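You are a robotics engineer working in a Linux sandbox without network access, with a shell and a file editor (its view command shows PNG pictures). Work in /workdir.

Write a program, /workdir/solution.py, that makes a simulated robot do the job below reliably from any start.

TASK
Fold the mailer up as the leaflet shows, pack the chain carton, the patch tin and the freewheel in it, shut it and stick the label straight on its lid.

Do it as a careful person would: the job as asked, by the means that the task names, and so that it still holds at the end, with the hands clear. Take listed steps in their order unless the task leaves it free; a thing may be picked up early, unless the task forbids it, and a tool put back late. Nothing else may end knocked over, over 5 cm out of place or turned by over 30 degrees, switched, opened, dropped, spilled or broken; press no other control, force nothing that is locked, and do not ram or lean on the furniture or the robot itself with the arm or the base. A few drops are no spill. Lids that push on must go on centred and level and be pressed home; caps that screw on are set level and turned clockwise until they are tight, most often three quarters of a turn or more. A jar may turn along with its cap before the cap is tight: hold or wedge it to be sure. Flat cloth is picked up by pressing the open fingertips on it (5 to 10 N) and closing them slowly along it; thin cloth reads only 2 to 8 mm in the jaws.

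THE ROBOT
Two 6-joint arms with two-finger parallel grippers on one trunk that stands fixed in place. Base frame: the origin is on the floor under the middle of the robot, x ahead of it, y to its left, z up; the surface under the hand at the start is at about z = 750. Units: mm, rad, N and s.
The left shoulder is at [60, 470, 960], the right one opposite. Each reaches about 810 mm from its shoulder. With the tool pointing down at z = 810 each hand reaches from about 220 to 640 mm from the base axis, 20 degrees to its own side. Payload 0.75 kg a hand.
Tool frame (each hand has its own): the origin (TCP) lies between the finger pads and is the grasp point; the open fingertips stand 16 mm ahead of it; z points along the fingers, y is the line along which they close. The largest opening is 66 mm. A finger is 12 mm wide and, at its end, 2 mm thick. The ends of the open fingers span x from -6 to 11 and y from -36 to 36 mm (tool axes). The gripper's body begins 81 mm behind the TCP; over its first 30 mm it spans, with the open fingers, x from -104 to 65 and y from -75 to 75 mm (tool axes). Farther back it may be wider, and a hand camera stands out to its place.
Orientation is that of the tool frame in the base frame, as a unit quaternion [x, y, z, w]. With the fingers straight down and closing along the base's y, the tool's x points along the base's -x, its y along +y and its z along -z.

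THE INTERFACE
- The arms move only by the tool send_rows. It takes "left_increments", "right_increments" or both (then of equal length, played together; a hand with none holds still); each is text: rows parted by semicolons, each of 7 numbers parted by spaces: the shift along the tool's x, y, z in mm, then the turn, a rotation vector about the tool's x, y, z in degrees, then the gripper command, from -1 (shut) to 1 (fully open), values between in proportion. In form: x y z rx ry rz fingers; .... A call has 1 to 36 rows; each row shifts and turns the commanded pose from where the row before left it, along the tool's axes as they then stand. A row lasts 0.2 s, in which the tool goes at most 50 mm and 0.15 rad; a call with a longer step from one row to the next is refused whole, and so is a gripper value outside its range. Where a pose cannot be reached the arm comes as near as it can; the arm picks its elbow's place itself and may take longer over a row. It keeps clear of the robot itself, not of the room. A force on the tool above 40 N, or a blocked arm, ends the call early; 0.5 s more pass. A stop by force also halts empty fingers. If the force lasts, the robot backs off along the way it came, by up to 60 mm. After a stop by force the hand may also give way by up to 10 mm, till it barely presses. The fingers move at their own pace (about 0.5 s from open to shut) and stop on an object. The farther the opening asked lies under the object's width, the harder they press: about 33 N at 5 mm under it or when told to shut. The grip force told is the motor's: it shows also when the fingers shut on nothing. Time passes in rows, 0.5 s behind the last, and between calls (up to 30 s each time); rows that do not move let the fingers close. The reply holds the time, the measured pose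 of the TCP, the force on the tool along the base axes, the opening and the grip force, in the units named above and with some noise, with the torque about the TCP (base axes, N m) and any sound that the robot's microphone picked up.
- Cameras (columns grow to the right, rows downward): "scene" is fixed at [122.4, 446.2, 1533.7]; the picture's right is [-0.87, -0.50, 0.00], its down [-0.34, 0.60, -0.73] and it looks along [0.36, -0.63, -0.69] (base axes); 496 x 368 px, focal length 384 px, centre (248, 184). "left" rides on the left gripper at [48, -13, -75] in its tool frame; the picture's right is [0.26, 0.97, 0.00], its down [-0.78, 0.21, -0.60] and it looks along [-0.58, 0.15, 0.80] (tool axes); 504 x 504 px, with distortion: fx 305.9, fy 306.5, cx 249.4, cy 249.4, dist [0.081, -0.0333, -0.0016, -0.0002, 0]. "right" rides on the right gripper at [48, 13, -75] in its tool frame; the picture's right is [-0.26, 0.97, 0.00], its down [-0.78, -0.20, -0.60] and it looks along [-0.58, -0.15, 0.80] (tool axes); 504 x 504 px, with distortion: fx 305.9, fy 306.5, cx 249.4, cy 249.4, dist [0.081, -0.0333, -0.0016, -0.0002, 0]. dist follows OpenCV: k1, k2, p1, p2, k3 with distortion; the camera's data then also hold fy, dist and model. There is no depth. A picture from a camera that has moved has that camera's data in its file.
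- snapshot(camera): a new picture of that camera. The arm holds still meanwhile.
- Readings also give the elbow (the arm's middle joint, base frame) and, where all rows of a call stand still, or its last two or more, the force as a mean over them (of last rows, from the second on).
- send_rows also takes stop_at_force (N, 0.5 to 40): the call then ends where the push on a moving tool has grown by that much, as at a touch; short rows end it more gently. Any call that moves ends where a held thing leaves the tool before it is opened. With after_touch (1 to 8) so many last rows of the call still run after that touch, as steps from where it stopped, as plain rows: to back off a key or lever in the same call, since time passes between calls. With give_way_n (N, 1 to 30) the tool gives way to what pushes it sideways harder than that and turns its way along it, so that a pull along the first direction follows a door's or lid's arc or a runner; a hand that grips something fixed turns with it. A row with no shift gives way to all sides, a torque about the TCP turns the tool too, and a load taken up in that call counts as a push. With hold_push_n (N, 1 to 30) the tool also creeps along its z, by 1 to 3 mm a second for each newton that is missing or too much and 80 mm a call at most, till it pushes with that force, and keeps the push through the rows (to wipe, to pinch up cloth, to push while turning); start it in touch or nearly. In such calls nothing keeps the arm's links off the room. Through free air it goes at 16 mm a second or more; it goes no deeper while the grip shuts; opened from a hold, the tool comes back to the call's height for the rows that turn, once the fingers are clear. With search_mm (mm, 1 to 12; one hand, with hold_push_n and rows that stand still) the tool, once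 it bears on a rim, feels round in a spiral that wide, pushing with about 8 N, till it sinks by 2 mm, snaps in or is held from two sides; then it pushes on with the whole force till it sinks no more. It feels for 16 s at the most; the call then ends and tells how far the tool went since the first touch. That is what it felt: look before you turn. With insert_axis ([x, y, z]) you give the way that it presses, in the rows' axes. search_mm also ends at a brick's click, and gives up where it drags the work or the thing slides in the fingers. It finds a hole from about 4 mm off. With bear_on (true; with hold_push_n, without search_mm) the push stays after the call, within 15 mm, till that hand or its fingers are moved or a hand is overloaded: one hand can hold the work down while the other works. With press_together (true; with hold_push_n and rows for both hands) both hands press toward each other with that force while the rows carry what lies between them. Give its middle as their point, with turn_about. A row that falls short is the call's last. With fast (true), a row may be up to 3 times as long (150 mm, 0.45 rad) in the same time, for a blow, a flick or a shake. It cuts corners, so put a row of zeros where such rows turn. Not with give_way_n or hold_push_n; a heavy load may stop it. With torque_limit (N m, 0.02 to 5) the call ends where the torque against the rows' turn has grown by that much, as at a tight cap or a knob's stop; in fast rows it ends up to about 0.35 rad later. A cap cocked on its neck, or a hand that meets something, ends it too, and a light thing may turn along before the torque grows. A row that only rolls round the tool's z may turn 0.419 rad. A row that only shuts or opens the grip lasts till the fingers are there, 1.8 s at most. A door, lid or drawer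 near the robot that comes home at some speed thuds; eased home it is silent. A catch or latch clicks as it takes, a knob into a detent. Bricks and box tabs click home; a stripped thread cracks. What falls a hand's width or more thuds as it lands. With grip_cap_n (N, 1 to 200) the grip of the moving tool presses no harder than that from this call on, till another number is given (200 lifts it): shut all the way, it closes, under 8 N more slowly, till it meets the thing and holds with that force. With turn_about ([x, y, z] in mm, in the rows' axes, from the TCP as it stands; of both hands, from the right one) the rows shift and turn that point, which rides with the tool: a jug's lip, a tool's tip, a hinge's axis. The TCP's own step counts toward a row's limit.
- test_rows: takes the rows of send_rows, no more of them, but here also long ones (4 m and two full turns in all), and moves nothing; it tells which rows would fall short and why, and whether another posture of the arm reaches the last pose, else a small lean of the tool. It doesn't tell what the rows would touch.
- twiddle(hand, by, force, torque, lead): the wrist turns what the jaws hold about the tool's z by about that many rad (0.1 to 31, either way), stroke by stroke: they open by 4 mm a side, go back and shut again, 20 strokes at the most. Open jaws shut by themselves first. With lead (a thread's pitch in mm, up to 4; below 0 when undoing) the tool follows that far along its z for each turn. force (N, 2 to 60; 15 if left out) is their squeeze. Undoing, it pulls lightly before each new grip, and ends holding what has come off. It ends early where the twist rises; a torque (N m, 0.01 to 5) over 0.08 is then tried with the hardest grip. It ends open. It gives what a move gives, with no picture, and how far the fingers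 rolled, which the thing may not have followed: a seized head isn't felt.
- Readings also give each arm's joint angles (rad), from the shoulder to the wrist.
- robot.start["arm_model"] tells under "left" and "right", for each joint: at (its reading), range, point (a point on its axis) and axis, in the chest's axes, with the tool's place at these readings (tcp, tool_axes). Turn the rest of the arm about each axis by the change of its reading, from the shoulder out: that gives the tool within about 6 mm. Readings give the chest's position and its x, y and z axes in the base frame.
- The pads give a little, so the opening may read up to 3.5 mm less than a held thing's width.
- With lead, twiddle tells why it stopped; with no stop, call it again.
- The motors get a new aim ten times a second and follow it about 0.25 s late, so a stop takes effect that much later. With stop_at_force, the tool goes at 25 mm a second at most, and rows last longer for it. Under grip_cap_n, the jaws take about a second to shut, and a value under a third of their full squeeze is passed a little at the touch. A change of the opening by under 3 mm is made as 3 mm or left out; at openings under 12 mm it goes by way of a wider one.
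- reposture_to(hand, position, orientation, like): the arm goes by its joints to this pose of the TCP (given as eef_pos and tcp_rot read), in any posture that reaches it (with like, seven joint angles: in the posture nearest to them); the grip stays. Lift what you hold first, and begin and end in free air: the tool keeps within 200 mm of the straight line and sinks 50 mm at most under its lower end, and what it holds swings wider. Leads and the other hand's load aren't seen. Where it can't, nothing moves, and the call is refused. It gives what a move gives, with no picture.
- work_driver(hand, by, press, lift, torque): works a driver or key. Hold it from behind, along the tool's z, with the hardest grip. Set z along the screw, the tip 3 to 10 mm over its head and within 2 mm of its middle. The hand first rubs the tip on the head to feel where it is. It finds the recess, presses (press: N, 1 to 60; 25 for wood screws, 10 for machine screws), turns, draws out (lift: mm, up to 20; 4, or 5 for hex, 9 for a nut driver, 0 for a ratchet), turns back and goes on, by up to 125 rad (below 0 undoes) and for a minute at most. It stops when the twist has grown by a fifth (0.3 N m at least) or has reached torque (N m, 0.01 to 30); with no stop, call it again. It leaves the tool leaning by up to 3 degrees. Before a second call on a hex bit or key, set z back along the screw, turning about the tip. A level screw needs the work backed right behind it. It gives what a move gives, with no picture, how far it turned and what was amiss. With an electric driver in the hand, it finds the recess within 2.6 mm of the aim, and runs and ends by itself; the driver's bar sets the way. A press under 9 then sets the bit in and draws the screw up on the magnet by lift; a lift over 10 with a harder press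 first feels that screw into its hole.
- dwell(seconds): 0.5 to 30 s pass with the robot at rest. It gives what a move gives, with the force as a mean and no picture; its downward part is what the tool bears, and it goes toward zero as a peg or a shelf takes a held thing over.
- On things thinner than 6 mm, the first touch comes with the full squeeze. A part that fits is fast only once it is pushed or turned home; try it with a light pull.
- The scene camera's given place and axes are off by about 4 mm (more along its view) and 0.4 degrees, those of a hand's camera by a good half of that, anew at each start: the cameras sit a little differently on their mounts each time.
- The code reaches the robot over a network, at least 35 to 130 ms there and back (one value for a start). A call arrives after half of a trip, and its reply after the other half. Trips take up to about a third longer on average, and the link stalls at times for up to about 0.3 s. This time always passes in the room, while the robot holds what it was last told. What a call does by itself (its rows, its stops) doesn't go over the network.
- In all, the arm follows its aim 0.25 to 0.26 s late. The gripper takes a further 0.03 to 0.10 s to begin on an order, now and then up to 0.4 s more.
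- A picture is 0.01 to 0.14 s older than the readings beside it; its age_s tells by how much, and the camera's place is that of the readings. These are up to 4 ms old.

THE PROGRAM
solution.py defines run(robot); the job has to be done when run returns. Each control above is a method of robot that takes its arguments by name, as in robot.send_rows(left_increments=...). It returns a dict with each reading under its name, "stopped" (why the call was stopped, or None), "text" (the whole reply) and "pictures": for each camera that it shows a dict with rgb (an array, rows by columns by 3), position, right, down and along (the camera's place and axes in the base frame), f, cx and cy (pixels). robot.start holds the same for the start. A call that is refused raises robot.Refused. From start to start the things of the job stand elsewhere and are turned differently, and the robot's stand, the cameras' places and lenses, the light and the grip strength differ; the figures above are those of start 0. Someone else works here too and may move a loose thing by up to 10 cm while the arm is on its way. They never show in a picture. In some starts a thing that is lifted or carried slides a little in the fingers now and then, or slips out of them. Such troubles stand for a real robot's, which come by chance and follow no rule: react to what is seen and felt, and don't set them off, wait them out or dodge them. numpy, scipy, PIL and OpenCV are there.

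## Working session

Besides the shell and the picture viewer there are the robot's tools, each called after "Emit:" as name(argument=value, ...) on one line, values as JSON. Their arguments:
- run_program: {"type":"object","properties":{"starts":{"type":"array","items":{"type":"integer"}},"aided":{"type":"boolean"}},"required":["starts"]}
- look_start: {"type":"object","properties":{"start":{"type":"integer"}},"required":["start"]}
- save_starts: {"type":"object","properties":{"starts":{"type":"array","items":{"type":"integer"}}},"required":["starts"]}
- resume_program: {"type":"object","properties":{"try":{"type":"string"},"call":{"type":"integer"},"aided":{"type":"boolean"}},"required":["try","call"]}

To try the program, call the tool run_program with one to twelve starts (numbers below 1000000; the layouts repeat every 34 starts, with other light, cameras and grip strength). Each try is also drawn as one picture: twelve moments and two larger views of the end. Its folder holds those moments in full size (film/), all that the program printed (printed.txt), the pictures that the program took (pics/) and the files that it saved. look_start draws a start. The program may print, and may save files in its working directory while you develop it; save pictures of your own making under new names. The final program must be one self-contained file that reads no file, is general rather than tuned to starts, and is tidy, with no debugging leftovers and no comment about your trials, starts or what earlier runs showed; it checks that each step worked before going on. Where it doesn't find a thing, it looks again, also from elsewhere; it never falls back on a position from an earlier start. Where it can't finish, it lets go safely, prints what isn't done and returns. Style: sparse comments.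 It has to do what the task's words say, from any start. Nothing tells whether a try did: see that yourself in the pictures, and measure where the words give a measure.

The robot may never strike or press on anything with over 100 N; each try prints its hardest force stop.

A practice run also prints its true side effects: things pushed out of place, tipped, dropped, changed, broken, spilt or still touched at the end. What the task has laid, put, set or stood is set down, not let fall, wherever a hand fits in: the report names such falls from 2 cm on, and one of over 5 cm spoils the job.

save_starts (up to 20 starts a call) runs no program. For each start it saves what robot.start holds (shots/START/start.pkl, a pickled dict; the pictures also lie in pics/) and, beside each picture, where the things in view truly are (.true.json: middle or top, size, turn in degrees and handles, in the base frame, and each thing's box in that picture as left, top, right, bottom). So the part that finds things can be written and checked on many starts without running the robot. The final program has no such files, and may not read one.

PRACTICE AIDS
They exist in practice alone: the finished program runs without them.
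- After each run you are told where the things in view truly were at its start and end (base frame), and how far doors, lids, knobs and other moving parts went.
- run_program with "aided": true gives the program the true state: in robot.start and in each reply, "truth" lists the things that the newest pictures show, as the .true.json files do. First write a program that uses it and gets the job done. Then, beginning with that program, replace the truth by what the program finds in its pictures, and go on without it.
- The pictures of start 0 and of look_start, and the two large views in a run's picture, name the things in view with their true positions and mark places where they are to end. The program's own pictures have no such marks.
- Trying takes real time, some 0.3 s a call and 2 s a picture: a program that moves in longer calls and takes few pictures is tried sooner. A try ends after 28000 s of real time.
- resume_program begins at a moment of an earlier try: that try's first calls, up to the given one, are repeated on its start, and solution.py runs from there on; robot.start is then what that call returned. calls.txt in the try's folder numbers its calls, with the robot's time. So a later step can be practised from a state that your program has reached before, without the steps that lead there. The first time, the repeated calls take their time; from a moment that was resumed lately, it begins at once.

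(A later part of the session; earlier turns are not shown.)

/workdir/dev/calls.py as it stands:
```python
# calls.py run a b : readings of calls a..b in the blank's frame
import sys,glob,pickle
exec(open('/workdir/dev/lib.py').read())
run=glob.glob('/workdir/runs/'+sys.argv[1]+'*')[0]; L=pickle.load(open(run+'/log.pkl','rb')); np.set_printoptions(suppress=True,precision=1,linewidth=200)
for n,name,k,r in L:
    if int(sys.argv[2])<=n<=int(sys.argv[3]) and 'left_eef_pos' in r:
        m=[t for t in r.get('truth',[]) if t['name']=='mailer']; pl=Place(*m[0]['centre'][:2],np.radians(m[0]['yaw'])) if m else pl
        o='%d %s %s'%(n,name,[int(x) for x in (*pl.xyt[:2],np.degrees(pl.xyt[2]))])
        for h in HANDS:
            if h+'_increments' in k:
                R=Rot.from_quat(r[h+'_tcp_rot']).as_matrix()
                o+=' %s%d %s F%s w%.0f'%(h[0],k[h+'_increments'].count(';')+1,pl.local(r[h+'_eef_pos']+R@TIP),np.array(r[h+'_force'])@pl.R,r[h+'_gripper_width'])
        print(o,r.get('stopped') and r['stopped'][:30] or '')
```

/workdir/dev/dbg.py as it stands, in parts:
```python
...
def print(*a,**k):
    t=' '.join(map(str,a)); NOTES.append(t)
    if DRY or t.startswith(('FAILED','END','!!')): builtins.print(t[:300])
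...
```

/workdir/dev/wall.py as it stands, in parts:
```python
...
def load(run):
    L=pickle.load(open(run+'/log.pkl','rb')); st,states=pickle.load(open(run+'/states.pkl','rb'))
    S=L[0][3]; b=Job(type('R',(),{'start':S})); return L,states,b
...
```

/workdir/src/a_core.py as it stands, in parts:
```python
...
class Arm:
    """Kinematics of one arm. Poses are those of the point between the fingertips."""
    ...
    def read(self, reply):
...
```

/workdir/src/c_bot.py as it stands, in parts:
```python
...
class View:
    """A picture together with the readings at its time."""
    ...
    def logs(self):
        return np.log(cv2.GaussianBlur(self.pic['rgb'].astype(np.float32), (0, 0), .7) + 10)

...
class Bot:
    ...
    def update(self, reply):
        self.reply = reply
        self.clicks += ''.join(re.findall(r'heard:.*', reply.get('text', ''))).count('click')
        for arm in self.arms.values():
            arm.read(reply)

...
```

```bash
cd /workdir && cat src/b_flat.py src/e_eye.py
```

```text
# The flat blank in its own frame: x to the right, y towards the lid, in mm.
CARD = 2.6
HALF_OUTLINE = [
    (0, 287.3), (58, 287.3), (63, 286), (70.5, 281.5), (76.5, 273), (77.5, 255), (77.5, 230.5), (82.5, 230), (82.5, 223),
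    (136.3, 204.3), (136.3, 169.5), (126, 154), (115, 139), (104, 129), (93, 123.5), (82.5, 121.5), (82.5, 120),
    (90.3, 120), (90.3, 118), (118.5, 116), (142.5, 102), (142.5, 63), (139.5, 60), (139.5, 58), (156.3, 58), (156.3, 54),
    (163, 53.5), (224.3, 50.5), (224.3, -50.5), (163, -53.5), (156.3, -54), (156.3, -58), (139.5, -58), (139.5, -60),
    (142.5, -63), (142.5, -102), (118.5, -116), (90.3, -118), (90.3, -119.3), (10.5, -119.3), (7.4, -111.9), (0, -108.8)]
OUTLINE = np.array(HALF_OUTLINE + [(-u, v) for u, v in HALF_OUTLINE[-2:0:-1]], float)
RIM, CUT, CREASE = 0, 1, 2


def flat_marks():
    lines = [(a, b, RIM) for a, b in zip(OUTLINE, np.roll(OUTLINE, -1, 0))]
    for s in (-1, 1):
        for t in (-1, 1):
            lines += [((87 * s, 19 * t), (87 * s, 40.5 * t), CUT), ((95 * s, 59 * t), (137 * s, 59 * t), CUT),
                      ((90 * s, 64 * t), (90 * s, 114 * t), CREASE)]
        lines.append(((81.8 * s, 128), (81.8 * s, 220), CREASE))
    lines += [((-75, v), (75, v), CREASE) for v in (-56.5, 56.5, 119.4, 229.1)]
    marks = []
    for a, b, kind in lines:
        a, d = np.array(a, float), np.subtract(b, a)
        length = np.linalg.norm(d)
        n, d = int(length / 7), d / length
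        marks += [(*(a + d * (2 + (i + .5) / n * (length - 4))), -d[1], d[0], kind) for i in range(n)]
    marks = np.array(marks)
    return marks[:, :2], marks[:, 2:4], marks[:, 4].astype(int)


MARKS, MARK_NORMALS, MARK_KINDS = flat_marks()


class Place:
    """A frame that lies on the table."""

    def __init__(self, x, y, yaw):
        self.xyt = vec(x, y, yaw)
        self.origin, self.R = vec(x, y, TABLE), expm(EZ * yaw)

    def __call__(self, p):
        return self.origin + np.asarray(p, float) @ self.R.T

    def flat(self, uv, z=CARD):
        return self.origin + uv @ self.R[:, :2].T + EZ * z

    def local(self, p):
        return (p - self.origin) @ self.R


def card_contrast(pic):
    """Log brightness in which card stands out from wood, and where either is in view."""
    rgb = pic['rgb'].astype(np.float32) + 8
    soft = cv2.GaussianBlur(rgb, (0, 0), 1.5)
    brown = ((np.log(soft[..., 0] / soft[..., 2]) > .24) & (soft[..., 0] > 60)).astype(np.uint8)
    brown = cv2.morphologyEx(brown, cv2.MORPH_CLOSE, np.ones((9, 9), np.uint8))
    brown = cv2.erode(brown, np.ones((5, 5), np.uint8), borderValue=0)
    return np.log(rgb[..., 2] * .7 + rgb[..., 1] * .3), brown.astype(np.float32)


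def search_blank(pic, pose, guess, reach, turn, count=1):
    """The likeliest places of the flat blank round a guess, by its outline."""
    grey, usable = card_contrast(pic)
    res, k = 3.0, int(reach / 3)
    axis = np.arange(-110 - k, 111 + k) * res
    px = project(pic, guess.flat(np.stack(np.meshgrid(axis, axis), -1)), pose)
    seen = cv2.erode((sample(usable, px) > .99).astype(np.uint8), np.ones((3, 3), np.uint8))
    gy, gx = np.gradient(sample(cv2.GaussianBlur(grey, (0, 0), 1.0), px))
    weight = seen / (np.hypot(gx, gy) + .05)
    gx, gy = (cv2.GaussianBlur(g * weight, (0, 0), 1.5) for g in (gx, gy))
    found = []
    for a in np.radians(np.arange(-turn, turn + .1, 2)):
        R = expm(EZ * a)[:2, :2]
        cells = np.round(MARKS[MARK_KINDS == RIM] @ R.T / res).astype(int) + 110
        score = np.zeros((2 * k + 1, 2 * k + 1), np.float32)
        for (i, j), n in zip(cells, MARK_NORMALS[MARK_KINDS == RIM] @ R.T):
            score -= gx[j:j + 2 * k + 1, i:i + 2 * k + 1] * n[0] + gy[j:j + 2 * k + 1, i:i + 2 * k + 1] * n[1]
        j, i = np.unravel_index(score.argmax(), score.shape)
        found.append((score[j, i], Place(*guess.flat(vec(i - k, j - k) * res)[:2], guess.xyt[2] + a)))
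    return [place for _, place in sorted(found, key=lambda f: -f[0])[:count]]


def fit_camera(pic, pose, place, radii=(14, 10, 6, 4, 3, 2.5)):
    """The camera pose that puts the blank's lines on those in the picture, its weight, and the share that fits."""
    grey, usable = card_contrast(pic)
    grey = cv2.GaussianBlur(grey, (0, 0), .7)
    along = MARK_NORMALS[:, ::-1] * [1, -1]
    origin, rows = pose[0], np.arange(len(MARKS))
    for radius in radii:
        s = np.linspace(-1, 1, 41) * (radius + 3)
        ds = s[1] - s[0]
        uv = (MARKS[:, None, None] + s[:, None, None] * MARK_NORMALS[:, None, None]
              + np.linspace(-2.5, 2.5, 5)[:, None] * along[:, None, None])
        px = project(pic, place.flat(uv), pose)
        profile, seen = sample(grey, px).mean(2), sample(usable, px).min(2) > .9
        step = -gaussian_filter1d(profile, .8 / ds, order=1, mode='nearest') / ds
        line = gaussian_filter1d(profile, 1.5 / ds, order=2, mode='nearest', truncate=6) / ds ** 2 * 2
        r = np.where((MARK_KINDS == RIM)[:, None], step, line) * (np.abs(s) <= radius) * seen
        k = np.clip(r.argmax(1), 1, len(s) - 2)
        a, b, c = r[rows, k - 1], r[rows, k], r[rows, k + 1]
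        seen = seen[:, 14:27].all(1)
        good = (a > 0) & (c > 0) & (b > np.where(MARK_KINDS == CREASE, .008, .025)) & seen
        good &= (MARK_KINDS != CREASE) | (radius < 7)
        if good.sum() < 20:
            return pose, np.zeros((6, 6)), 0, 0.0
        offset = s[k] + ds * .5 * (a - c) / np.minimum(a - 2 * b + c, -1e-9)
        X = place.flat(MARKS[good])
        hit = project(pic, place.flat((MARKS + offset[:, None] * MARK_NORMALS)[good]), pose)
        t = project(pic, place.flat((MARKS + along)[good]), pose) - project(pic, X, pose)
        normal = t[:, ::-1] * [1, -1] / np.maximum(np.linalg.norm(t, axis=1), 1e-9)[:, None]
        fit = least_squares(
            lambda x: np.r_[((project(pic, X, nudge(pose, x)) - hit) * normal).sum(1), (pose[0] + x[:3] - origin) / 60],
            np.zeros(6), x_scale=[1, 1, 1, .003, .003, .003], loss='cauchy', f_scale=radius / 5, max_nfev=15)
        pose = nudge(pose, fit.x)
    fitting = int((np.abs(fit.fun[:-3]) < .8).sum())
    return pose, fit.jac.T @ fit.jac, fitting, fitting / seen.sum()


def grid(xs, ys):
    return np.stack(np.meshgrid(xs, ys), -1).astype(float)


def round_rectangle(length, width, *offsets):
    """Pairs of points along a rectangle, each offset outwards from it."""
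    pairs = []
    for n, half in ((vec(1, 0), (length / 2, width / 2)), (vec(0, 1), (width / 2, length / 2))):
        for t in np.linspace(5 - half[1], half[1] - 5, int(half[1] / 3)):
            pairs += [[s * (n * (half[0] + d) + n[::-1] * t) for d in pair] for s in (-1, 1) for pair in offsets]
    return np.array(pairs)


def round_circle(*radii):
    return np.array([[r * vec(cosd(a), sind(a)) for r in pair] for a in range(0, 360, 10) for pair in radii])


def coloured(channel, least):
    def mask(logs):
        found = (logs[..., channel] - logs[..., 0] > least) & (logs.argmax(2) == channel)
        return cv2.morphologyEx(found.astype(np.uint8), cv2.MORPH_CLOSE, np.ones((11, 11), np.uint8))
    return mask


def brass(logs):
    return 2 * logs[..., 0] - logs[..., 2]


def white(logs):
    return 2.5 * logs[..., 2]


def bright(logs):
    return 2 * logs[..., 0]


def red(logs):
    return logs[..., 0]


# name: turns to try, then for finding and for fitting: what stands out, and pairs of points where it does and doesn't
PATTERNS = {
    'chain carton': (range(0, 180, 10), coloured(2, .45), round_rectangle(100, 52, (-7, 14)), red, round_rectangle(91, 42.6, (0, -3), (0, 3))),
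    'patch tin': (range(0, 180, 10), coloured(1, .3), round_rectangle(70, 40, (-6, 14)), red, round_rectangle(63, 32.8, (0, -3), (0, 3))),
    'freewheel': ([0], brass, round_circle((21, 28.5), (21, 27)), brass, round_circle((23, 26.5), (19.5, 16))),
    'label': (range(-80, 91, 10), white, round_rectangle(85, 60, (-4, 6)), bright, round_rectangle(85, 60, (-1.5, 1.5)))}


def match(view, image, pairs, plane, reach, turns, step):
    """How well a pattern fits at best in a plane (origin, axes), and its own origin and axes there."""
    k, m = int(reach / step), int(np.linalg.norm(pairs, axis=2).max() / step) + 1
    axis, size, (origin, R) = np.arange(-k - m, k + m + 1) * step, 2 * k + 1, plane
    flat = view.flatten(image, origin + grid(axis, axis) @ R[:, :2].T)
    best = -np.inf, None
    for turn in turns:
        score = np.zeros((size, size), np.float32)
        for (i, j), (a, b) in np.round(pairs @ rot(EZ, turn)[:2, :2].T / step).astype(int) + m:
            score += np.nan_to_num(np.clip(flat[j:j + size, i:i + size] - flat[b:b + size, a:a + size], -1, 1))
        j, i = np.unravel_index(cv2.GaussianBlur(score, (0, 0), 1).argmax(), score.shape)
        if score[j, i] / len(pairs) > best[0]:
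            best = score[j, i] / len(pairs), (origin + R @ vec(i - k, j - k, 0) * step, R @ rot(EZ, turn))
    return best


def find_in_plane(view, name, plane, reach):
    turns, coarse, outline, fine, lines = PATTERNS[name]
    score, plane = match(view, coarse(view.logs), outline, plane, reach, turns, 3)
    if score < .4:
        return 0, plane
    fit, plane = match(view, fine(view.logs), lines, plane, 10, np.arange(-12, 13) if turns[1:] else [0], .7)
    return score + fit, plane


def find_pattern(view, name, z, around, reach):
    """How well a thing whose top is at height z shows in a view, and its place."""
    score, (origin, R) = find_in_plane(view, name, (around((0, 0, z)), around.R), reach)
    return score, Place(*origin[:2], np.arctan2(R[1, 0], R[0, 0]))


def table_colours(views, xs, ys):
    """Warmth and brightness of a grid on the table in each view, measured from those of the wood."""
    points, colours = Place(0, 0, 0).flat(grid(xs, ys), 0), []
    for view in views:
        warmth, blue = (view.flatten(x, points) for x in (view.logs[..., 0] - view.logs[..., 2], view.logs[..., 2]))
        seen = ~np.isnan(blue) & (xs < 600)
        if seen.sum() > 200:
            wood = seen & (warmth > np.percentile(warmth[seen], 80) - .15)
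            colours.append((warmth - np.median(warmth[wood]), blue - np.median(blue[wood])))
    return np.array(colours).swapaxes(0, 1)


def table_end(views, xs, ys):
    """The row of a grid at which the wood ends."""
    warmth, blue = table_colours(views, xs, ys)
    wood, seen = ((np.abs(warmth) < .17) & (blue > -.4)).any(0).sum(1), (~np.isnan(blue)).any(0).sum(1)
    beyond = np.convolve(wood < .25 * seen + 1, np.ones(3))[2:] == 3
    beyond[:wood.argmax()] = False
    return np.append(ys[beyond], ys[-1])[0]


def room_behind(views, things):
    """How far back the table is free of the white leaflet behind the working spot."""
    xs, ys = np.arange(280, 720, 3), np.arange(-105, 280, 3)
    warmth, blue = table_colours(views, xs, ys)
    paper = ((warmth < -.3) & (blue > .5)).any(0) & (ys < 85)[:, None] & (xs > 600)
    for thing in things:
        paper &= np.linalg.norm(grid(xs, ys) - thing.origin[:2], axis=2) > 75
    paper = cv2.morphologyEx(paper.astype(np.uint8), cv2.MORPH_OPEN, np.ones((9, 3), np.uint8))
    return np.append(xs[paper.any(0)], xs[-1])[0]


FOLD_RANGES = {'front': (0, 104), 'back': (0, 100), 'lid': (-51, 94), 'flap': (-15, 121), 'ear': (-45, 130),
               'outer': (0, 91), 'top': (0, 100), 'inner': (0, 100), 'wing': (-15, 130)}


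class Edges:
    """Scores how well an outline in the room lies on the edges in a view."""

    def __init__(self, view, blur=1.0):
        self.pic, self.pose = view.pic, view.pose
        blue, warmth = view.logs[..., 2], view.logs[..., 0] - view.logs[..., 2]
        hand = ((warmth < .2) & (blue < np.log(105))).astype(np.uint8)
        hand = cv2.dilate(cv2.morphologyEx(hand, cv2.MORPH_OPEN, np.ones((7, 7), np.uint8)), np.ones((7, 7), np.uint8))
        self.usable = (view.free * (1 - hand)).astype(np.float32)
        self.slopes = np.dstack([g for x in (blue, 1.5 * warmth) for g in np.gradient(cv2.GaussianBlur(x, (0, 0), blur))]) * blur ** .7

    def score(self, points, along):
        """For arrays (candidate, point, xyz), the score of each point."""
        px = project(self.pic, points, self.pose)
        t = project(self.pic, points + along, self.pose) - px
        t /= np.linalg.norm(t, axis=-1, keepdims=True) + 1e-9
        g = sample(self.slopes, px)
        across = np.hypot(g[..., 0] * t[..., 0] - g[..., 1] * t[..., 1], g[..., 2] * t[..., 0] - g[..., 3] * t[..., 1])
        lengthwise = np.hypot(g[..., 0] * t[..., 1] + g[..., 1] * t[..., 0], g[..., 2] * t[..., 1] + g[..., 3] * t[..., 0])
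        return (across / (across + 2 * lengthwise + .03) - .25) * sample(self.usable, px)


def fit_place(edges, place, folds, names, reach, turn, step):
    """The mailer's best place within a reach and a turn of the given one, and the mean score of the edges in view."""
    k = int(reach / step)
    shifts = np.c_[grid(*[np.arange(-k, k + 1) * step] * 2).reshape(-1, 2), np.zeros((2 * k + 1) ** 2)]
    outlines = []
    for e in edges:
        points, along, seen = visible_edges(e.pose[0], place, folds, names)
        outlines.append((e, points[seen] - place.origin, along[seen]))
    best = -np.inf, place, 0
    for a in np.arange(-int(turn / step * 2), int(turn / step * 2) + 1) * step / 2:
        R = rot(EZ, a).T
        scores = np.hstack([e.score(place.origin + shifts[:, None] + points @ R, along @ R) for e, points, along in outlines])
        i = scores.sum(1).argmax()
        if scores[i].sum() > best[0]:
            best = scores[i].sum(), Place(*(place.xyt + [*shifts[i, :2], np.radians(a)])), scores[i].sum() / ((scores[i] != 0).sum() + 10)
    return best[1:]


def outline_score(edges, place, folds):
    """How much of the mailer's outline shows in the views; lines that fall together in a picture count once."""
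    total = 0
    for e in edges:
        points, along, seen = visible_edges(e.pose[0], place, folds, PANELS)
        points, along = np.vstack([(points + along * d)[seen] for d in (-2, 0, 2)]), np.vstack([along[seen]] * 3)
        _, cell, count = np.unique(project(e.pic, points, e.pose) // 3 @ [1, 20000], return_inverse=True, return_counts=True)
        total += (e.score(points[None], along)[0] / count[cell]).sum()
    return total


def track(views, place, folds, loose, reach):
    """Fit the mailer's place and its loose folds, starting from what is expected; also gives how well the whole fits."""
    coarse, rough, fine = ([Edges(view, blur) for view in views] for blur in (4, 2, 1))
    firm = [name for name in PANELS if not any(name in carried_by(other) for other in loose)]
    if reach > 12:
        place = fit_place(coarse, place, folds, firm, reach, 30, 6)[0]
    place = fit_place(rough, place, folds, firm, 12, 6, 3)[0]
    place = fit_place(fine, place, folds, firm, 3, 1.5, 1)[0]
    found = dict(folds)
    for edges in (rough, rough, fine):
        for name in filter(loose.__contains__, PANELS):
            angles = found[name] + np.arange(-3, 4) if edges is fine else np.arange(*FOLD_RANGES[name.split()[-1]], 3)
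            found[name] = max(angles, key=lambda a: outline_score(edges, place, {**found, name: a}) - min(abs(a - folds[name]) / 5, 4))
    place, score = fit_place(fine, place, found, PANELS, 2, 1, .5)
    return place, found, score
```

```bash
cd /workdir && python dev/snap.py 0.6 114_start179:30 114_start179:31 114_start179:32 114_start179:33 114_start179:51 114_start179:52 114_start179:53 114_start179:54; cat dev/snap.py; grep -n "snapshot" runs/114_start179/calls.txt | sed -n 12,20p
```

```text
31 left; 31 left; 33 left; 33 left; 52 left; 52 left; 54 left; 54 left; # snap.py scale run:call ... : snapshots (the first at or after that call) side by side
import sys,glob,pickle,cv2,numpy as np
k=float(sys.argv[1]); ims=[]; C={}
for a in sys.argv[2:]:
    r,c=a.split(':')[:2]; r=glob.glob('/workdir/runs/'+r)[0]
    if r not in C: C[r]=pickle.load(open(r+'/log.pkl','rb'))
    n,_,kw,rep=next(x for x in C[r] if x[0]>=int(c) and x[1]=='snapshot'); im=rep['pictures'][kw['camera']]['rgb'][...,::-1]
    im=np.pad(im,((0,504-im.shape[0]),(0,504-im.shape[1]),(0,0))); im=(255*(im/255.)**.75).astype(np.uint8); ims.append(im); print(n,kw['camera'],end='; ')
c=min(len(ims),3 if len(ims)!=4 else 2)
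while len(ims)%c: ims.append(ims[0]*0)
im=np.vstack([np.hstack(ims[i:i+c]) for i in range(0,len(ims),c)])
cv2.imwrite('/workdir/tmp/m.png',cv2.resize(im,None,fx=k,fy=k,interpolation=cv2.INTER_CUBIC if k>1 else cv2.INTER_AREA))
29:29 72.1 s snapshot
31:31 78.3 s snapshot
33:33 79.8 s snapshot
39:39 95.0 s snapshot
42:42 103.8 s snapshot
46:46 118.5 s snapshot
48:48 124.0 s snapshot
50:50 125.9 s snapshot
52:52 132.0 s snapshot
```

View /workdir/tmp/m.png

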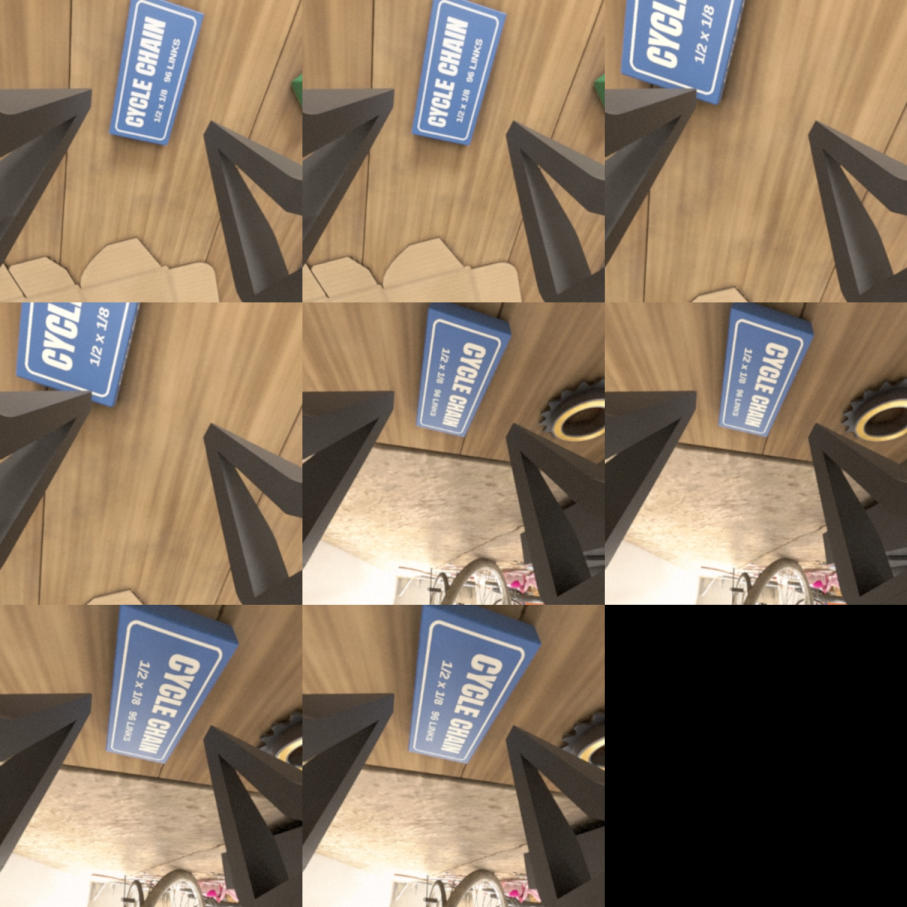

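```bash
cd /workdir && cat dev/lib.py | head -40; ls dev | tr '\n' ' '; cat > tmp/t2.py <<'E'
exec(open('/workdir/dev/lib.py').read())
import pickle
np.set_printoptions(suppress=True,precision=2,linewidth=200)
r='/workdir/runs/114_start179'; L=pickle.load(open(r+'/log.pkl','rb')); st,S=pickle.load(open(r+'/states.pkl','rb'))
ims=[]
for n,name,k,rep in L:
    if n in (31,52,54):
        arm=Arm('left',st); vars(arm).update(S[n]['arms']['left']); arm.read(rep)
        v=View(rep['pictures']['left'],arm); d=v.logs[...,2]-v.logs[...,0]
        print(n,arm.balance, d[60:260:25,250 if n>31 else 215])
        ims.append(np.clip(128+d*160,0,255).astype(np.uint8))
cv2.imwrite('/workdir/tmp/m.png',cv2.resize(np.hstack(ims),None,fx=.6,fy=.6))
E
python tmp/t2.py
```

```text
import pickle,glob,sys
src=''.join(open(f).read() for f in sorted(glob.glob('/workdir/src/*.py')))
exec(compile(src,'src','exec'))
np.set_printoptions(suppress=True, precision=2, linewidth=220)
def start(s): return pickle.load(open(f'/workdir/shots/{s}/start.pkl','rb'))
calls.py ck.sh closefit.py closeset.py dbg.py dry.py dry0.py e1.py e10.py e11.py e12.py e13.py e14.py e15.py e16.py e17.py e18.py e19.py e2.py e20.py e21.py e22.py e23.py e24.py e25.py e26.py e27.py e28.py e29.py e3.py e30.py e31.py e32.py e33.py e34.py e35.py e36.py e37.py e38.py e39.py e4.py e40.py e41.py e42.py e43.py e44.py e45.py e46.py e47.py e48.py e49.py e5.py e50.py e51.py e52.py e53.py e54.py e55.py e56.py e57.py e58.py e59.py e6.py e60.py e61.py e62.py e63.py e64.py e7.py e8.py e9.py ed.py final.py first.py forces.py gapl.py geo.py hist.py jolt.py kin0.py lab.py last.sh lib.py lib0.py logc.py mk.py mk.sh mont.py moves.py n2.sh n3.sh n4.sh nt.sh plan.py replay.py rp.py senses.py short.py show.py snap.py sv.py tr.py txt.py views.py views1.py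 views2.py views3.py vis0.py vis1.py vw.py wall.py wb.py Traceback (most recent call last):
  File "/workdir/tmp/t2.py", line 8, in <module>
    arm=Arm('left',st); vars(arm).update(S[n]['arms']['left']); arm.read(rep)
                                                                ~~~~~~~~^^^^^
  File "src", line 156, in read
KeyError: 'left_eef_pos'
```

View /workdir/runs/114_start198/film.png

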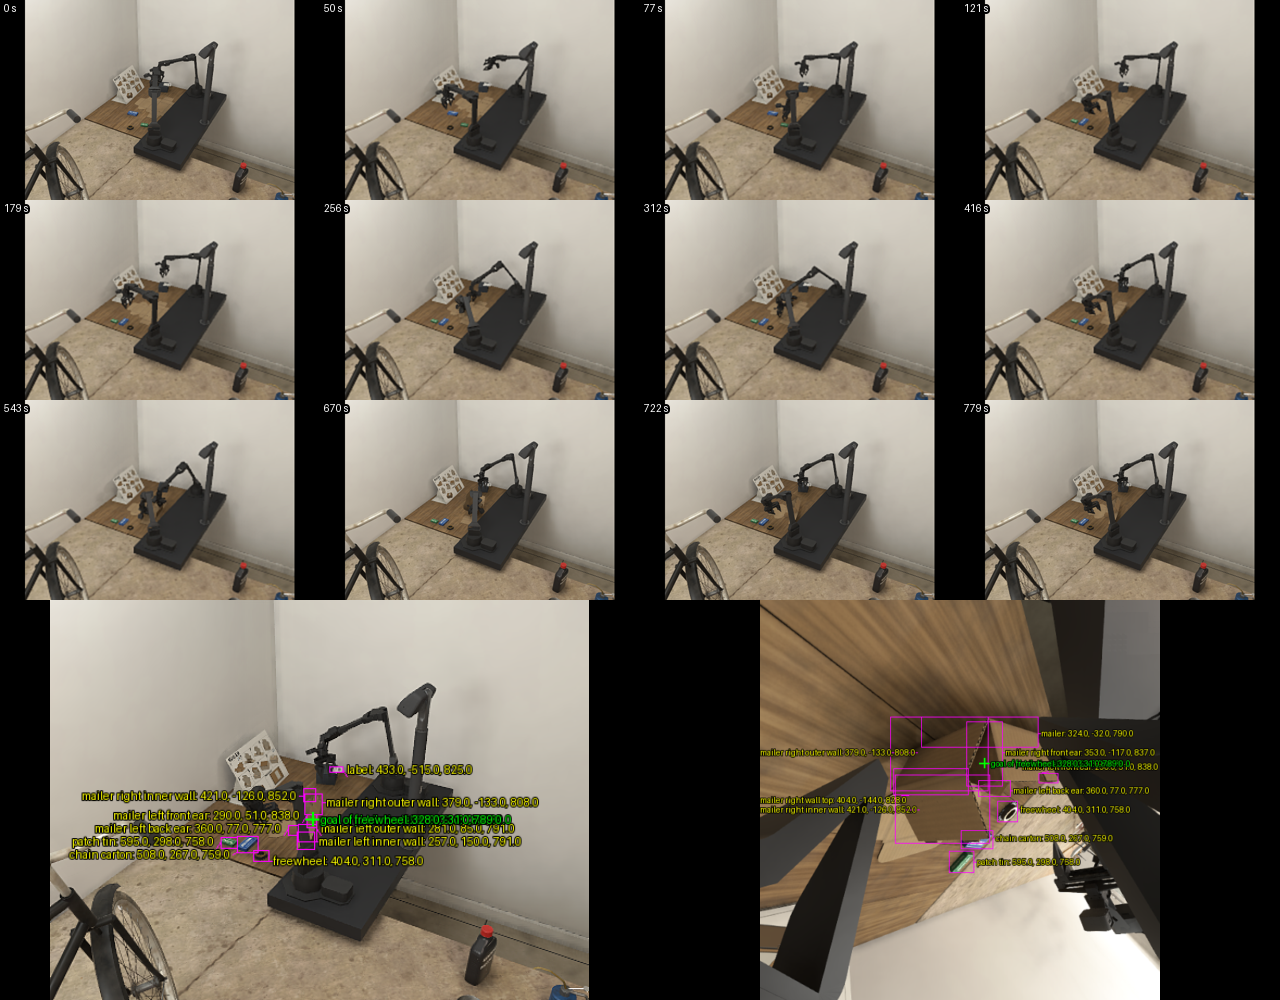

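```bash
cd /workdir && for r in runs/114_start*/; do echo $r; grep -B2 -A3 -m1 "curl r" $r/notes.txt | grep -v "upright" | cut -c1-150; done 2>/dev/null | grep -v squeezed | sed 's/LBE[0-9]* //; s/LFE[0-9]* //; s/FW[0-9]* //'; python dev/calls.py 114_start198 236 246 | cut -c1-260
```

```text
runs/114_start170/
runs/114_start171/
228 == t649 v1 s0.25 err [-0.5  2.5  0. ] RI-12 | [351 -35 752 y-88 t1] BW80 RIW18 
232 curl r [109.4   0.4  69.7] e[-2.3  1.8  4.9] F[10 -7 11] w56 [350 -33 751 y-88 t0] RBE102 RFE91 RIW49 RLW-4 ROW90 RWT28 
234 curl r [108.6   0.4  58.1] e[-1.1  1.8  0.5] F[-2  1  9] w56 [350 -33 751 y-88 t0] RBE102 RFE91 RIW41 ROW88 RWT80 
236 curl r [88.8  1.9 39.6] e[-1.1  3.6  2.4] F[ 3 -3  4] w53 [350 -34 752 y-89 t1] RBE92 RFE90 RIW40 ROW88 RWT94 
runs/114_start172/
227 == t666 v1 s0.25 err [-1.5  0.  -0.5] RI-6 | [352 -30 753 y-90 t1] BW87 RIW12 
231 curl r [108.8   1.1  70.5] e[-2.8  2.5  5.7] F[12 -8 13] w55 [352 -28 751 y-90 t0] RBE102 RFE90 RIW32 RLW-5 ROW90 RWT34 
233 curl r [107.6   0.9  57.8] e[-2.2  2.3  0.3] F[1 0 6] w56 [352 -28 751 y-90 t0] RBE102 RFE90 RIW24 ROW88 RWT93 
235 curl r [86.8  1.9 38.3] e[-3.1  3.6  1.1] F[ 4 -3  4] w53 [352 -28 751 y-90 t0] RBE92 RFE89 RIW37 ROW89 RWT98 
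runs/114_start173/
275 == t780 v1 s0.19 err [-1.1  2.9  0.8] RI-6 | [347 -25 752 y-89 t0] BW83 RIW12 stops so far: 2, the hardest at 40 N
279 curl r [108.5  -1.4  69.6] e[-3.2 -0.   4.8] F[11 -7 14] w55 [349 -23 751 y-88 t0] RBE98 RFE91 RIW44 RLW-5 ROW90 RWT32 stops so far: 2
281 curl r [107.3  -2.1  58. ] e[-2.4 -0.7  0.4] F[-2  2  8] w56 [349 -23 751 y-88 t0] RBE98 RFE91 RIW36 ROW89 RWT81 stops so far: 2, the 
283 curl r [87.2  0.2 40. ] e[-2.7  1.9  2.8] F[ 4 -3  3] w53 [349 -25 752 y-88 t0] RBE92 RFE91 RIW33 ROW88 RWT98 stops so far: 2, the har
runs/114_start174/
255 == t720 v2 s0.20 err [ 0.  -0.5  1. ] RI-6 | [361 -34 753 y-87 t1] BW83 RIW11 
259 curl r [110.7   0.7  71.9] e[-1.   2.1  7.1] F[ 14 -10  18] w55 [360 -31 751 y-87 t0] RBE102 RFE98 RIW26 RLW-7 ROW91 RWT28 
261 curl r [107.8   0.6  60.1] e[-1.9  2.   2.5] F[-2  0 12] w56 [360 -31 751 y-87 t0] RBE102 RFE91 RIW20 ROW89 RWT94 
263 curl r [88.1  3.  41.3] e[-1.7  4.7  4.1] F[ 3 -3  4] w53 [361 -31 752 y-87 t0] RBE95 RFE90 RIW38 ROW90 RWT99 
runs/114_start175/
257 == t731 v1 s0.23 err [-1.4 -0.7 -0.4]  | [353 -23 752 y-90 t0] BW88 RIW5 stops so far: 1, the hardest at 40 N
261 curl r [107.7   0.7  70.7] e[-4.   2.1  5.9] F[ 9 -6 12] w56 [354 -21 751 y-90 t0] RBE102 RFE89 RIW17 RLW-6 ROW88 RWT47 stops so far: 
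263 curl r [107.    0.1  60.1] e[-2.8  1.5  2.6] F[ 3 -2 11] w56 [354 -21 751 y-90 t0] RBE102 RFE90 RIW14 ROW85 RWT90 stops so far: 1, the
265 curl r [87.   1.1 39.2] e[-2.9  2.8  2. ] F[ 4 -3  4] w53 [355 -21 752 y-90 t0] RBE92 RFE89 RIW38 ROW89 RWT98 stops so far: 1, the har
runs/114_start177/
227 == t665 v1 s0.21 err [-2.5  1.5  0.8]  | [348 -34 752 y-91 t1] BW86 RIW10 
231 curl r [108.4  -0.7  70.4] e[-3.2  0.7  5.6] F[11 -6 12] w56 [347 -31 751 y-91 t0] RBE102 RFE90 RIW28 RLW-5 ROW90 RWT38 
233 curl r [107.9  -1.5  58.4] e[-1.8 -0.1  0.8] F[ 3 -3 11] w56 [347 -32 752 y-91 t0] RBE103 RFE90 RIW21 ROW88 RWT92 
235 curl r [87.5  0.1 39.5] e[-2.4  1.8  2.3] F[ 5 -3  4] w53 [348 -32 752 y-91 t0] RBE90 RFE90 RIW35 ROW88 RWT98 
runs/114_start178/
239 == t678 v2 s0.25 err [-1.  -1.5 -0.3] RI-6 | [357 -30 752 y-90 t1] BW80 RIW11 
243 curl r [108.7   0.8  72.2] e[-3.   2.1  7.4] F[12 -6 15] w55 [356 -27 751 y-90 t0] RBE102 RFE90 RIW30 RLW-7 ROW90 RWT24 
245 curl r [107.9   0.3  59. ] e[-1.8  1.7  1.4] F[-1  0 10] w56 [356 -27 751 y-90 t0] RBE102 RFE90 RIW23 ROW86 RWT89 
247 curl r [87.1  2.3 41. ] e[-2.8  4.   3.8] F[ 4 -2  4] w53 [356 -27 751 y-90 t0] RBE93 RFE90 RIW37 ROW89 RWT98 
runs/114_start179/
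runs/114_start180/
231 == t667 v1 s0.21 err [-0.5  1.  -0.5] RI-11 | [357 -26 752 y-90 t1] BW81 RIW17 
235 curl r [108.2  -0.7  68.1] e[-3.4  0.7  3.3] F[ 8 -7  8] w56 [357 -23 751 y-90 t0] RBE102 RFE95 RIW33 ROW91 RWT42 
237 curl r [106.5  -0.8  59.9] e[-3.2  0.6  2.3] F[ 1 -3 11] w56 [357 -23 751 y-90 t0] RBE102 RFE91 RIW31 ROW90 RWT81 
239 curl r [87.4  2.4 40.5] e[-2.4  4.2  3.3] F[ 3 -2  4] w54 [357 -24 751 y-89 t0] RBE89 RFE89 RIW39 ROW88 RWT96 
runs/114_start194/
232 == t667 v1 s0.23 err [-1.   0.   1.3] RI-14 | [356 -27 752 y-92 t1] BW82 RIW19 
236 curl r [109.4   1.2  71.2] e[-2.3  2.6  6.4] F[12 -6 14] w55 [354 -24 751 y-92 t0] RBE102 RFE90 RIW48 RLW-6 ROW90 RWT15 
238 curl r [108.9   0.9  58.3] e[-0.8  2.3  0.8] F[-1  0 10] w56 [354 -24 751 y-92 t0] RBE102 RFE90 RIW41 ROW86 RWT80 
240 curl r [88.   1.8 37.4] e[-1.8  3.5  0.2] F[ 5 -2  4] w53 [354 -24 751 y-92 t0] RBE92 RFE90 RIW42 ROW89 RWT98 
runs/114_start198/
236 == t668 v1 s0.23 err [-0.5 -6.  -0.8] RI-7 | [341 -37 752 y-84 t0] BW91 RIW13 
240 curl r [113.7  -1.5  66.8] e[ 2.1 -0.1  2. ] F[ 17 -10  13] w54 [341 -35 751 y-84 t0] RBE100 RFE97 RIW14 RLW-9 ROW91 RWT5 
242 curl r [109.8   1.2  66.5] e[0.  2.6 9. ] F[11 -8 24] w55 [343 -31 751 y-83 t0] RBE108 RFE107 RIW14 ROW91 RWT8 
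!! 243 roll_right_side (): stopped in row 8 (right hand): the force on the tool passed its limit at 40 N (the readings are from after the stop); the c
254 == t707 v4 s0.00 err [ 16.5 -11.  -14.8] LB-6 RT-43 RI-8 | [324 -32 790 y-70 t43] RFE91 RIW14 ROW51 RWT47 stops so far: 1, the hardest
237 send_rows [341, -37, -84] r26 [248.5  -4.7  44. ] F[-2.   2.2  3.4] w56 
238 send_rows [341, -37, -84] r22 [139.9  -1.4  84.2] F[ 5.8 -6.2  1.5] w56 
239 send_rows [341, -35, -84] l6 [-102.4   29.4   22.8] F[ 4.5  3.3 16.4] w2 
240 send_rows [341, -35, -84] r12 [123.5  -2.   64.9] F[ 16.7 -10.5  13.3] w54 
241 send_rows [341, -33, -83] l3 [-100.9   30.5   23.3] F[-4.8 -0.9 -0.4] w2 
242 send_rows [343, -31, -83] r4 [123.1  -3.9  64.5] F[10.5 -8.6 24.2] w55 
243 send_rows [346, -27, -83] r8 [115.   -0.5  60.9] F[ 3.  -3.6  6.7] w55 stopped in row 8 (right hand):
244 send_rows [345, -27, -84] r8 [122.6 -10.5 112.2] F[-6.   6.4 -3.6] w66 
245 send_rows [316, -35, -70] l8 [-94.1  53.9  65.8] F[ 9.4  1.9 -4.5] w20 
246 send_rows [324, -32, -70] l22 [-261.7  119.3  167.4] F[ 6.   6.5 -1.8] w66 r22 [218.9 -56.4 166.1] F[0.1 0.8 2.6] w66 
```

```bash
cd /workdir && cat > tmp/t3.py <<'E'
import glob,re,numpy as np
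np.set_printoptions(suppress=True,precision=1,linewidth=200)
E={1:[],2:[]}; C={'r':[],'l':[]}
num=lambda s:[float(x) for x in s.split()]
for f in sorted(glob.glob('/workdir/runs/*/notes.txt')):
    if int(f.split('/')[3][:3])<90: continue
    L=open(f).read().split('\n')
    for i,l in enumerate(L):
        if ' eased ' in l and '==' in L[i+1]:
            m=re.search(r'v(\d) s[\d.]+ err \[(.*?)\]',L[i+1])
            if m: E[int(m.group(1))].append(num(m.group(2)))
        m=re.search(r' curl (r|l) \[(.*?)\] e\[(.*?)\] F\[(.*?)\]',l)
        if m and i+1<len(L) and ' curl ' in L[i+1] and ' squeezed' in L[i+2]:
            s=m.group(1); w=re.search(s.upper()+r'WT(\d+)',l); iw=re.search(s.upper()+r'IW(\d+)',l)
            C[s].append((num(m.group(3))[2],num(m.group(4))[2],int(w.group(1)) if w else -1,int(iw.group(1)) if iw else -1,f.split('/')[3]))
for v,e in E.items():
    e=np.array(e); print(v,len(e),e.mean(0),e.std(0),np.sort(e[:,1]))
for s,c in C.items():
    print(s,len(c),np.sort([x[0] for x in c])); print(sorted(c)[-5:]); print(sorted(c,key=lambda x:x[2] if x[2]>=0 else 999)[:6])
E
python tmp/t3.py; sed -i 's/; arm.read(rep)$//' tmp/t2.py; python tmp/t2.py
```

```text
1 86 [-1.  -0.7  0.2] [1.5 2.5 0.7] [-8.  -7.5 -6.4 -6.3 -6.  -6.  -4.  -3.5 -3.5 -3.5 -3.  -3.  -3.  -3.  -2.5 -2.5 -2.5 -2.5 -2.5 -2.5 -2.5 -2.5 -2.  -2.  -2.  -2.  -2.  -2.  -1.5 -1.5 -1.5 -1.5 -1.  -1.  -1.  -1.  -1.  -1.  -1.
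 -1.  -0.7 -0.5 -0.5 -0.5 -0.5  0.   0.   0.   0.   0.   0.   0.5  0.5  0.5  0.5  0.5  0.5  0.8  0.8  1.   1.   1.   1.   1.   1.   1.   1.1  1.5  1.5  1.5  1.5  1.5  1.5  1.5  1.7  1.8  2.   2.
  2.5  2.5  2.8  2.9  3.   3.3  3.5  3.5]
2 13 [-1.  -0.1  0. ] [1.8 3.5 0.7] [-5.  -3.5 -2.5 -2.  -1.5 -1.5 -1.  -0.5  0.   1.5  2.2  4.   9. ]
r 94 [-4.7 -1.9 -1.1 -1.  -1.  -0.8 -0.8 -0.8 -0.7 -0.7 -0.5 -0.5 -0.4 -0.4 -0.3 -0.3 -0.3 -0.2 -0.   0.  -0.   0.1  0.3  0.3  0.3  0.3  0.4  0.4  0.4  0.4  0.4  0.4  0.5  0.5  0.6  0.7  0.7  0.7  0.8
  0.8  0.9  0.9  0.9  1.   1.1  1.3  1.3  1.3  1.3  1.3  1.4  1.5  1.5  1.5  1.5  1.6  1.6  1.6  1.6  1.7  1.7  1.7  1.8  1.8  1.8  1.8  2.   2.1  2.1  2.2  2.3  2.3  2.3  2.3  2.4  2.4  2.4  2.5
  2.5  2.6  2.6  2.7  2.9  3.   3.   3.2  3.6  3.6  3.7  3.8  3.9  4.4 11.4 13.6]
[(3.8, 11.0, 82, 23, '111_start157'), (3.9, 13.0, 90, 5, '110_start122'), (4.4, 16.0, 83, 20, '098_start20'), (11.4, 23.0, 14, 12, '110_start131'), (13.6, 26.0, 15, 8, '103_start16')]
[(11.4, 23.0, 14, 12, '110_start131'), (13.6, 26.0, 15, 8, '103_start16'), (-0.0, 9.0, 16, 112, '107_start116'), (0.4, 9.0, 18, 109, '107_start121'), (1.5, 10.0, 20, 106, '107_start115'), (-0.3, 7.0, 21, 106, '107_start102')]
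l 71 [-4.2 -2.4 -2.3 -2.2 -2.1 -2.  -1.9 -1.9 -1.9 -1.9 -1.9 -1.5 -1.4 -1.4 -1.  -0.9 -0.9 -0.9 -0.7 -0.7 -0.6 -0.6 -0.6 -0.5 -0.5 -0.4 -0.4 -0.3 -0.3 -0.3 -0.2 -0.2 -0.2 -0.1 -0.1 -0.1 -0.1 -0.   0.1
  0.1  0.2  0.3  0.5  0.5  0.7  0.7  0.8  0.8  1.   1.   1.1  1.2  1.2  1.2  1.2  1.4  1.4  1.4  1.5  1.6  1.6  1.7  1.7  1.9  1.9  2.   2.1  2.1  2.1  2.3  4.5]
[(2.1, 9.0, 90, 9, '111_start162'), (2.1, 9.0, 93, 14, '097_start12'), (2.1, 11.0, 95, 10, '107_start114'), (2.3, 8.0, 86, 21, '111_start167'), (4.5, 11.0, 80, 7, '111_start159')]
[(2.0, 8.0, 74, 39, '114_start174'), (4.5, 11.0, 80, 7, '111_start159'), (-0.3, 7.0, 85, 34, '105_start109'), (-0.2, 8.0, 85, 30, '107_start112'), (1.2, 7.0, 86, 25, '105_start101'), (2.3, 8.0, 86, 21, '111_start167')]
31 [1.1  1.16 1.23] [ 0.63  0.17  0.7   0.76  0.76  0.21  0.68 -0.61]
52 [1.1  1.16 1.23] [ 0.69  0.64  0.58  0.39 -0.03  0.01  0.38 -0.67]
54 [1.1  1.16 1.23] [0.66 0.63 0.57 0.52 0.49 0.42 0.08 0.04]
```

View /workdir/tmp/m.png

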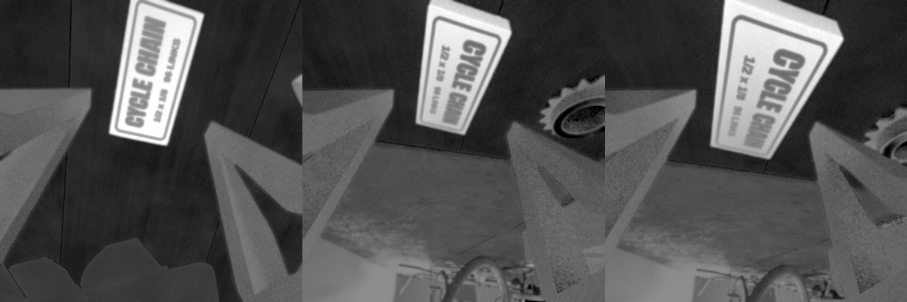

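```bash
cd /workdir && grep -n -B6 -A3 -m1 "stops so far" runs/114_start173/notes.txt | cut -c1-200; grep -n -B3 -A1 -m1 "stops so far" runs/114_start175/notes.txt | cut -c1-200; for r in 173 175; do python - <<E
import pickle
L=pickle.load(open('/workdir/runs/114_start$r/log.pkl','rb'))
print([(n,rep['stopped'][:60]) for n,name,k,rep in L if rep.get('stopped')])
E
done; cat dev/e54.py; cat dev/closefit.py | head -40
```

```text
29-147 == t361 v2 s0.22 err [-0.5 -1.5  0.5] RB+6 | [345 -28 751 y-90 t0] LBE102 RBE99 
30-152 closed l [-119.9  -74.5    4.2] e[-5.1  2.   1.1] F[-21  -7  18] w54 [345 -28 752 y-90 t0] LBE102 
31-153 pried l [-115.9  -75.1   22.1] e[-6.5  1.4 -5.1] F[-14  -1  -3] w54 [345 -28 752 y-90 t0] LBE102 LFE20 
32-156 closed l [-122.5  -75.9    4. ] e[-7.7  0.6  0.8] F[-22  -8  19] w53 [345 -28 752 y-90 t0] LFE4 RBE99 
33-157 pried l [-115.1  -75.3   27.7] e[-4.7  1.1 -3.8] F[ 1  4 -1] w48 [345 -28 752 y-90 t0] LFE30 RBE99 
34-!! 158 raise_front (): stopped in row 6 (left hand): the force on the tool passed its limit at 40 N (the readings are from after the stop); the commanded pose is now the measured one
35:169 == t413 v4 s0.23 err [ 0.  -1.5  0. ] RB+6 | [353 -31 752 y-89 t0] LBE102 LFE16 RBE99 stops so far: 1, the hardest at 40 N
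36-174 closed l [-118.   -74.7    3.7] e[-3.2  1.8  0.6] F[-19  -7  10] w52 [354 -30 751 y-89 t0] LBE102 LFE16 stops so far: 1, the hardest at 40 N
37-175 pried l [-105.3  -74.1   31.3] e[4.1 2.4 4.1] F[-1  0 -5] w32 [354 -30 752 y-89 t0] LBE102 LFE58 stops so far: 1, the hardest at 40 N
38-178 closed l [-116.2  -72.8    4.2] e[-1.4  3.8  1. ] F[-15  -6   6] w45 [354 -30 752 y-89 t0] LBE102 LFE26 stops so far: 1, the hardest at 40 N
34-158 stood l [-90.5 -78.8  37.1] e[-0.5  2.  -0.5] F[-8 -2  2] w2 [346 -29 752 y-90 t0] LFE91 RBE102 
35-162 raise l [-90.5 -15.9  27.3] e[-0.5 -0.4  5. ] F[4 3 9] w2 [347 -29 751 y-90 t0] FW80 LBE102 LFE91 RBE102 
36-169 == t428 v2 s0.19 err [ 0. -3. -1.]  | [347 -28 752 y-90 t0] LFE-6 RBE102 
37:175 over l [ 12.3 -18.1  28.6] e[3.3 0.3 7. ] F[-4 -6  9] w0 [355 -27 751 y-92 t0] FW145 LBE102 LFE-26 RBE102 RFE-23 stops so far: 1, the hardest at 40 N
38-184 == t480 v4 s0.19 err [ 1.  -2.  -0.5]  | [354 -27 752 y-92 t0] LFE-6 RBE102 RFE-10 stops so far: 1, the hardest at 40 N
[(158, 'stopped in row 6 (left hand): the force on the tool passed i'), (185, 'stopped in row 11 (right hand): the force on the tool passed')]
[(173, 'stopped in row 7 (right hand): the force on the tool passed ')]
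QUIET=()
@guarded
def run(b,robot,V):
    done=set(); mode=int(robot.T['mailer']['centre'][0]+robot.T['mailer']['centre'][1])%3
    def once(k):
        if k in done: return False
        done.add(k); return True
    old=Dev.click_tabs
    def click_tabs(s,x):
        if mode==(x>0) and once(('c',x)): raise Failed('injected')
        old(s,x)
    Dev.click_tabs=click_tabs
    put=Dev.put
    def put2(s,name,p,rise,highest=99):
        if mode==2 and highest<99 and name=='freewheel' and once('drop'):
            s.do(-1,[(None,None,40),(None,),(None,),(None,None,0),(None,),(None,)],rest=2)
        put(s,name,p,rise,highest)
    Dev.put=put2
    b.fold()
    b.fill()
    b.look_inside(); inbox(b)
    b.close()
    b.label()
exec(open('/workdir/dev/lib.py').read())
class V(View):
    pose=None
    def __init__(s,d): s.pic={**d['pic'],'rgb':d['pic']['rgb'].astype(np.float32)}; s.pose=d['pose']; s.free=d['free']
D=pickle.load(open('/workdir/tmp/close.pkl','rb'))
def go(names=ITEMS,show=4):
  for nm in names:
    E=[]
    for a,n,name,d,t,x in D:
        if name!=nm: continue
        tr=Place(*t['centre'][:2],np.radians(t['yaw']))
        if np.linalg.norm(tr.origin[:2]-x[:2])>30: continue
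        s,p=find_pattern(V(d),name,ITEMS[name].size[2],Place(*x),30)
        E.append((a,n,s,*tr.local(p.origin)[:2],(np.degrees(p.xyt[2]-tr.xyt[2])+90)%180-90))
    for i,e in enumerate(E):
        prev=E[i-1]
        if prev[0]==e[0] and e[1]-prev[1]==2 and np.hypot(e[3]-prev[3],e[4]-prev[4])>show: print('  ',nm,e[:2],np.round(prev[2:],2),np.round(e[2:],2))
    X=np.array([e[2:] for e in E]); print(nm,len(E),'score',np.percentile(X[:,0],(0,5,50,100)),'std',X[:,1:].std(0))
if __name__=='__main__': go()
```

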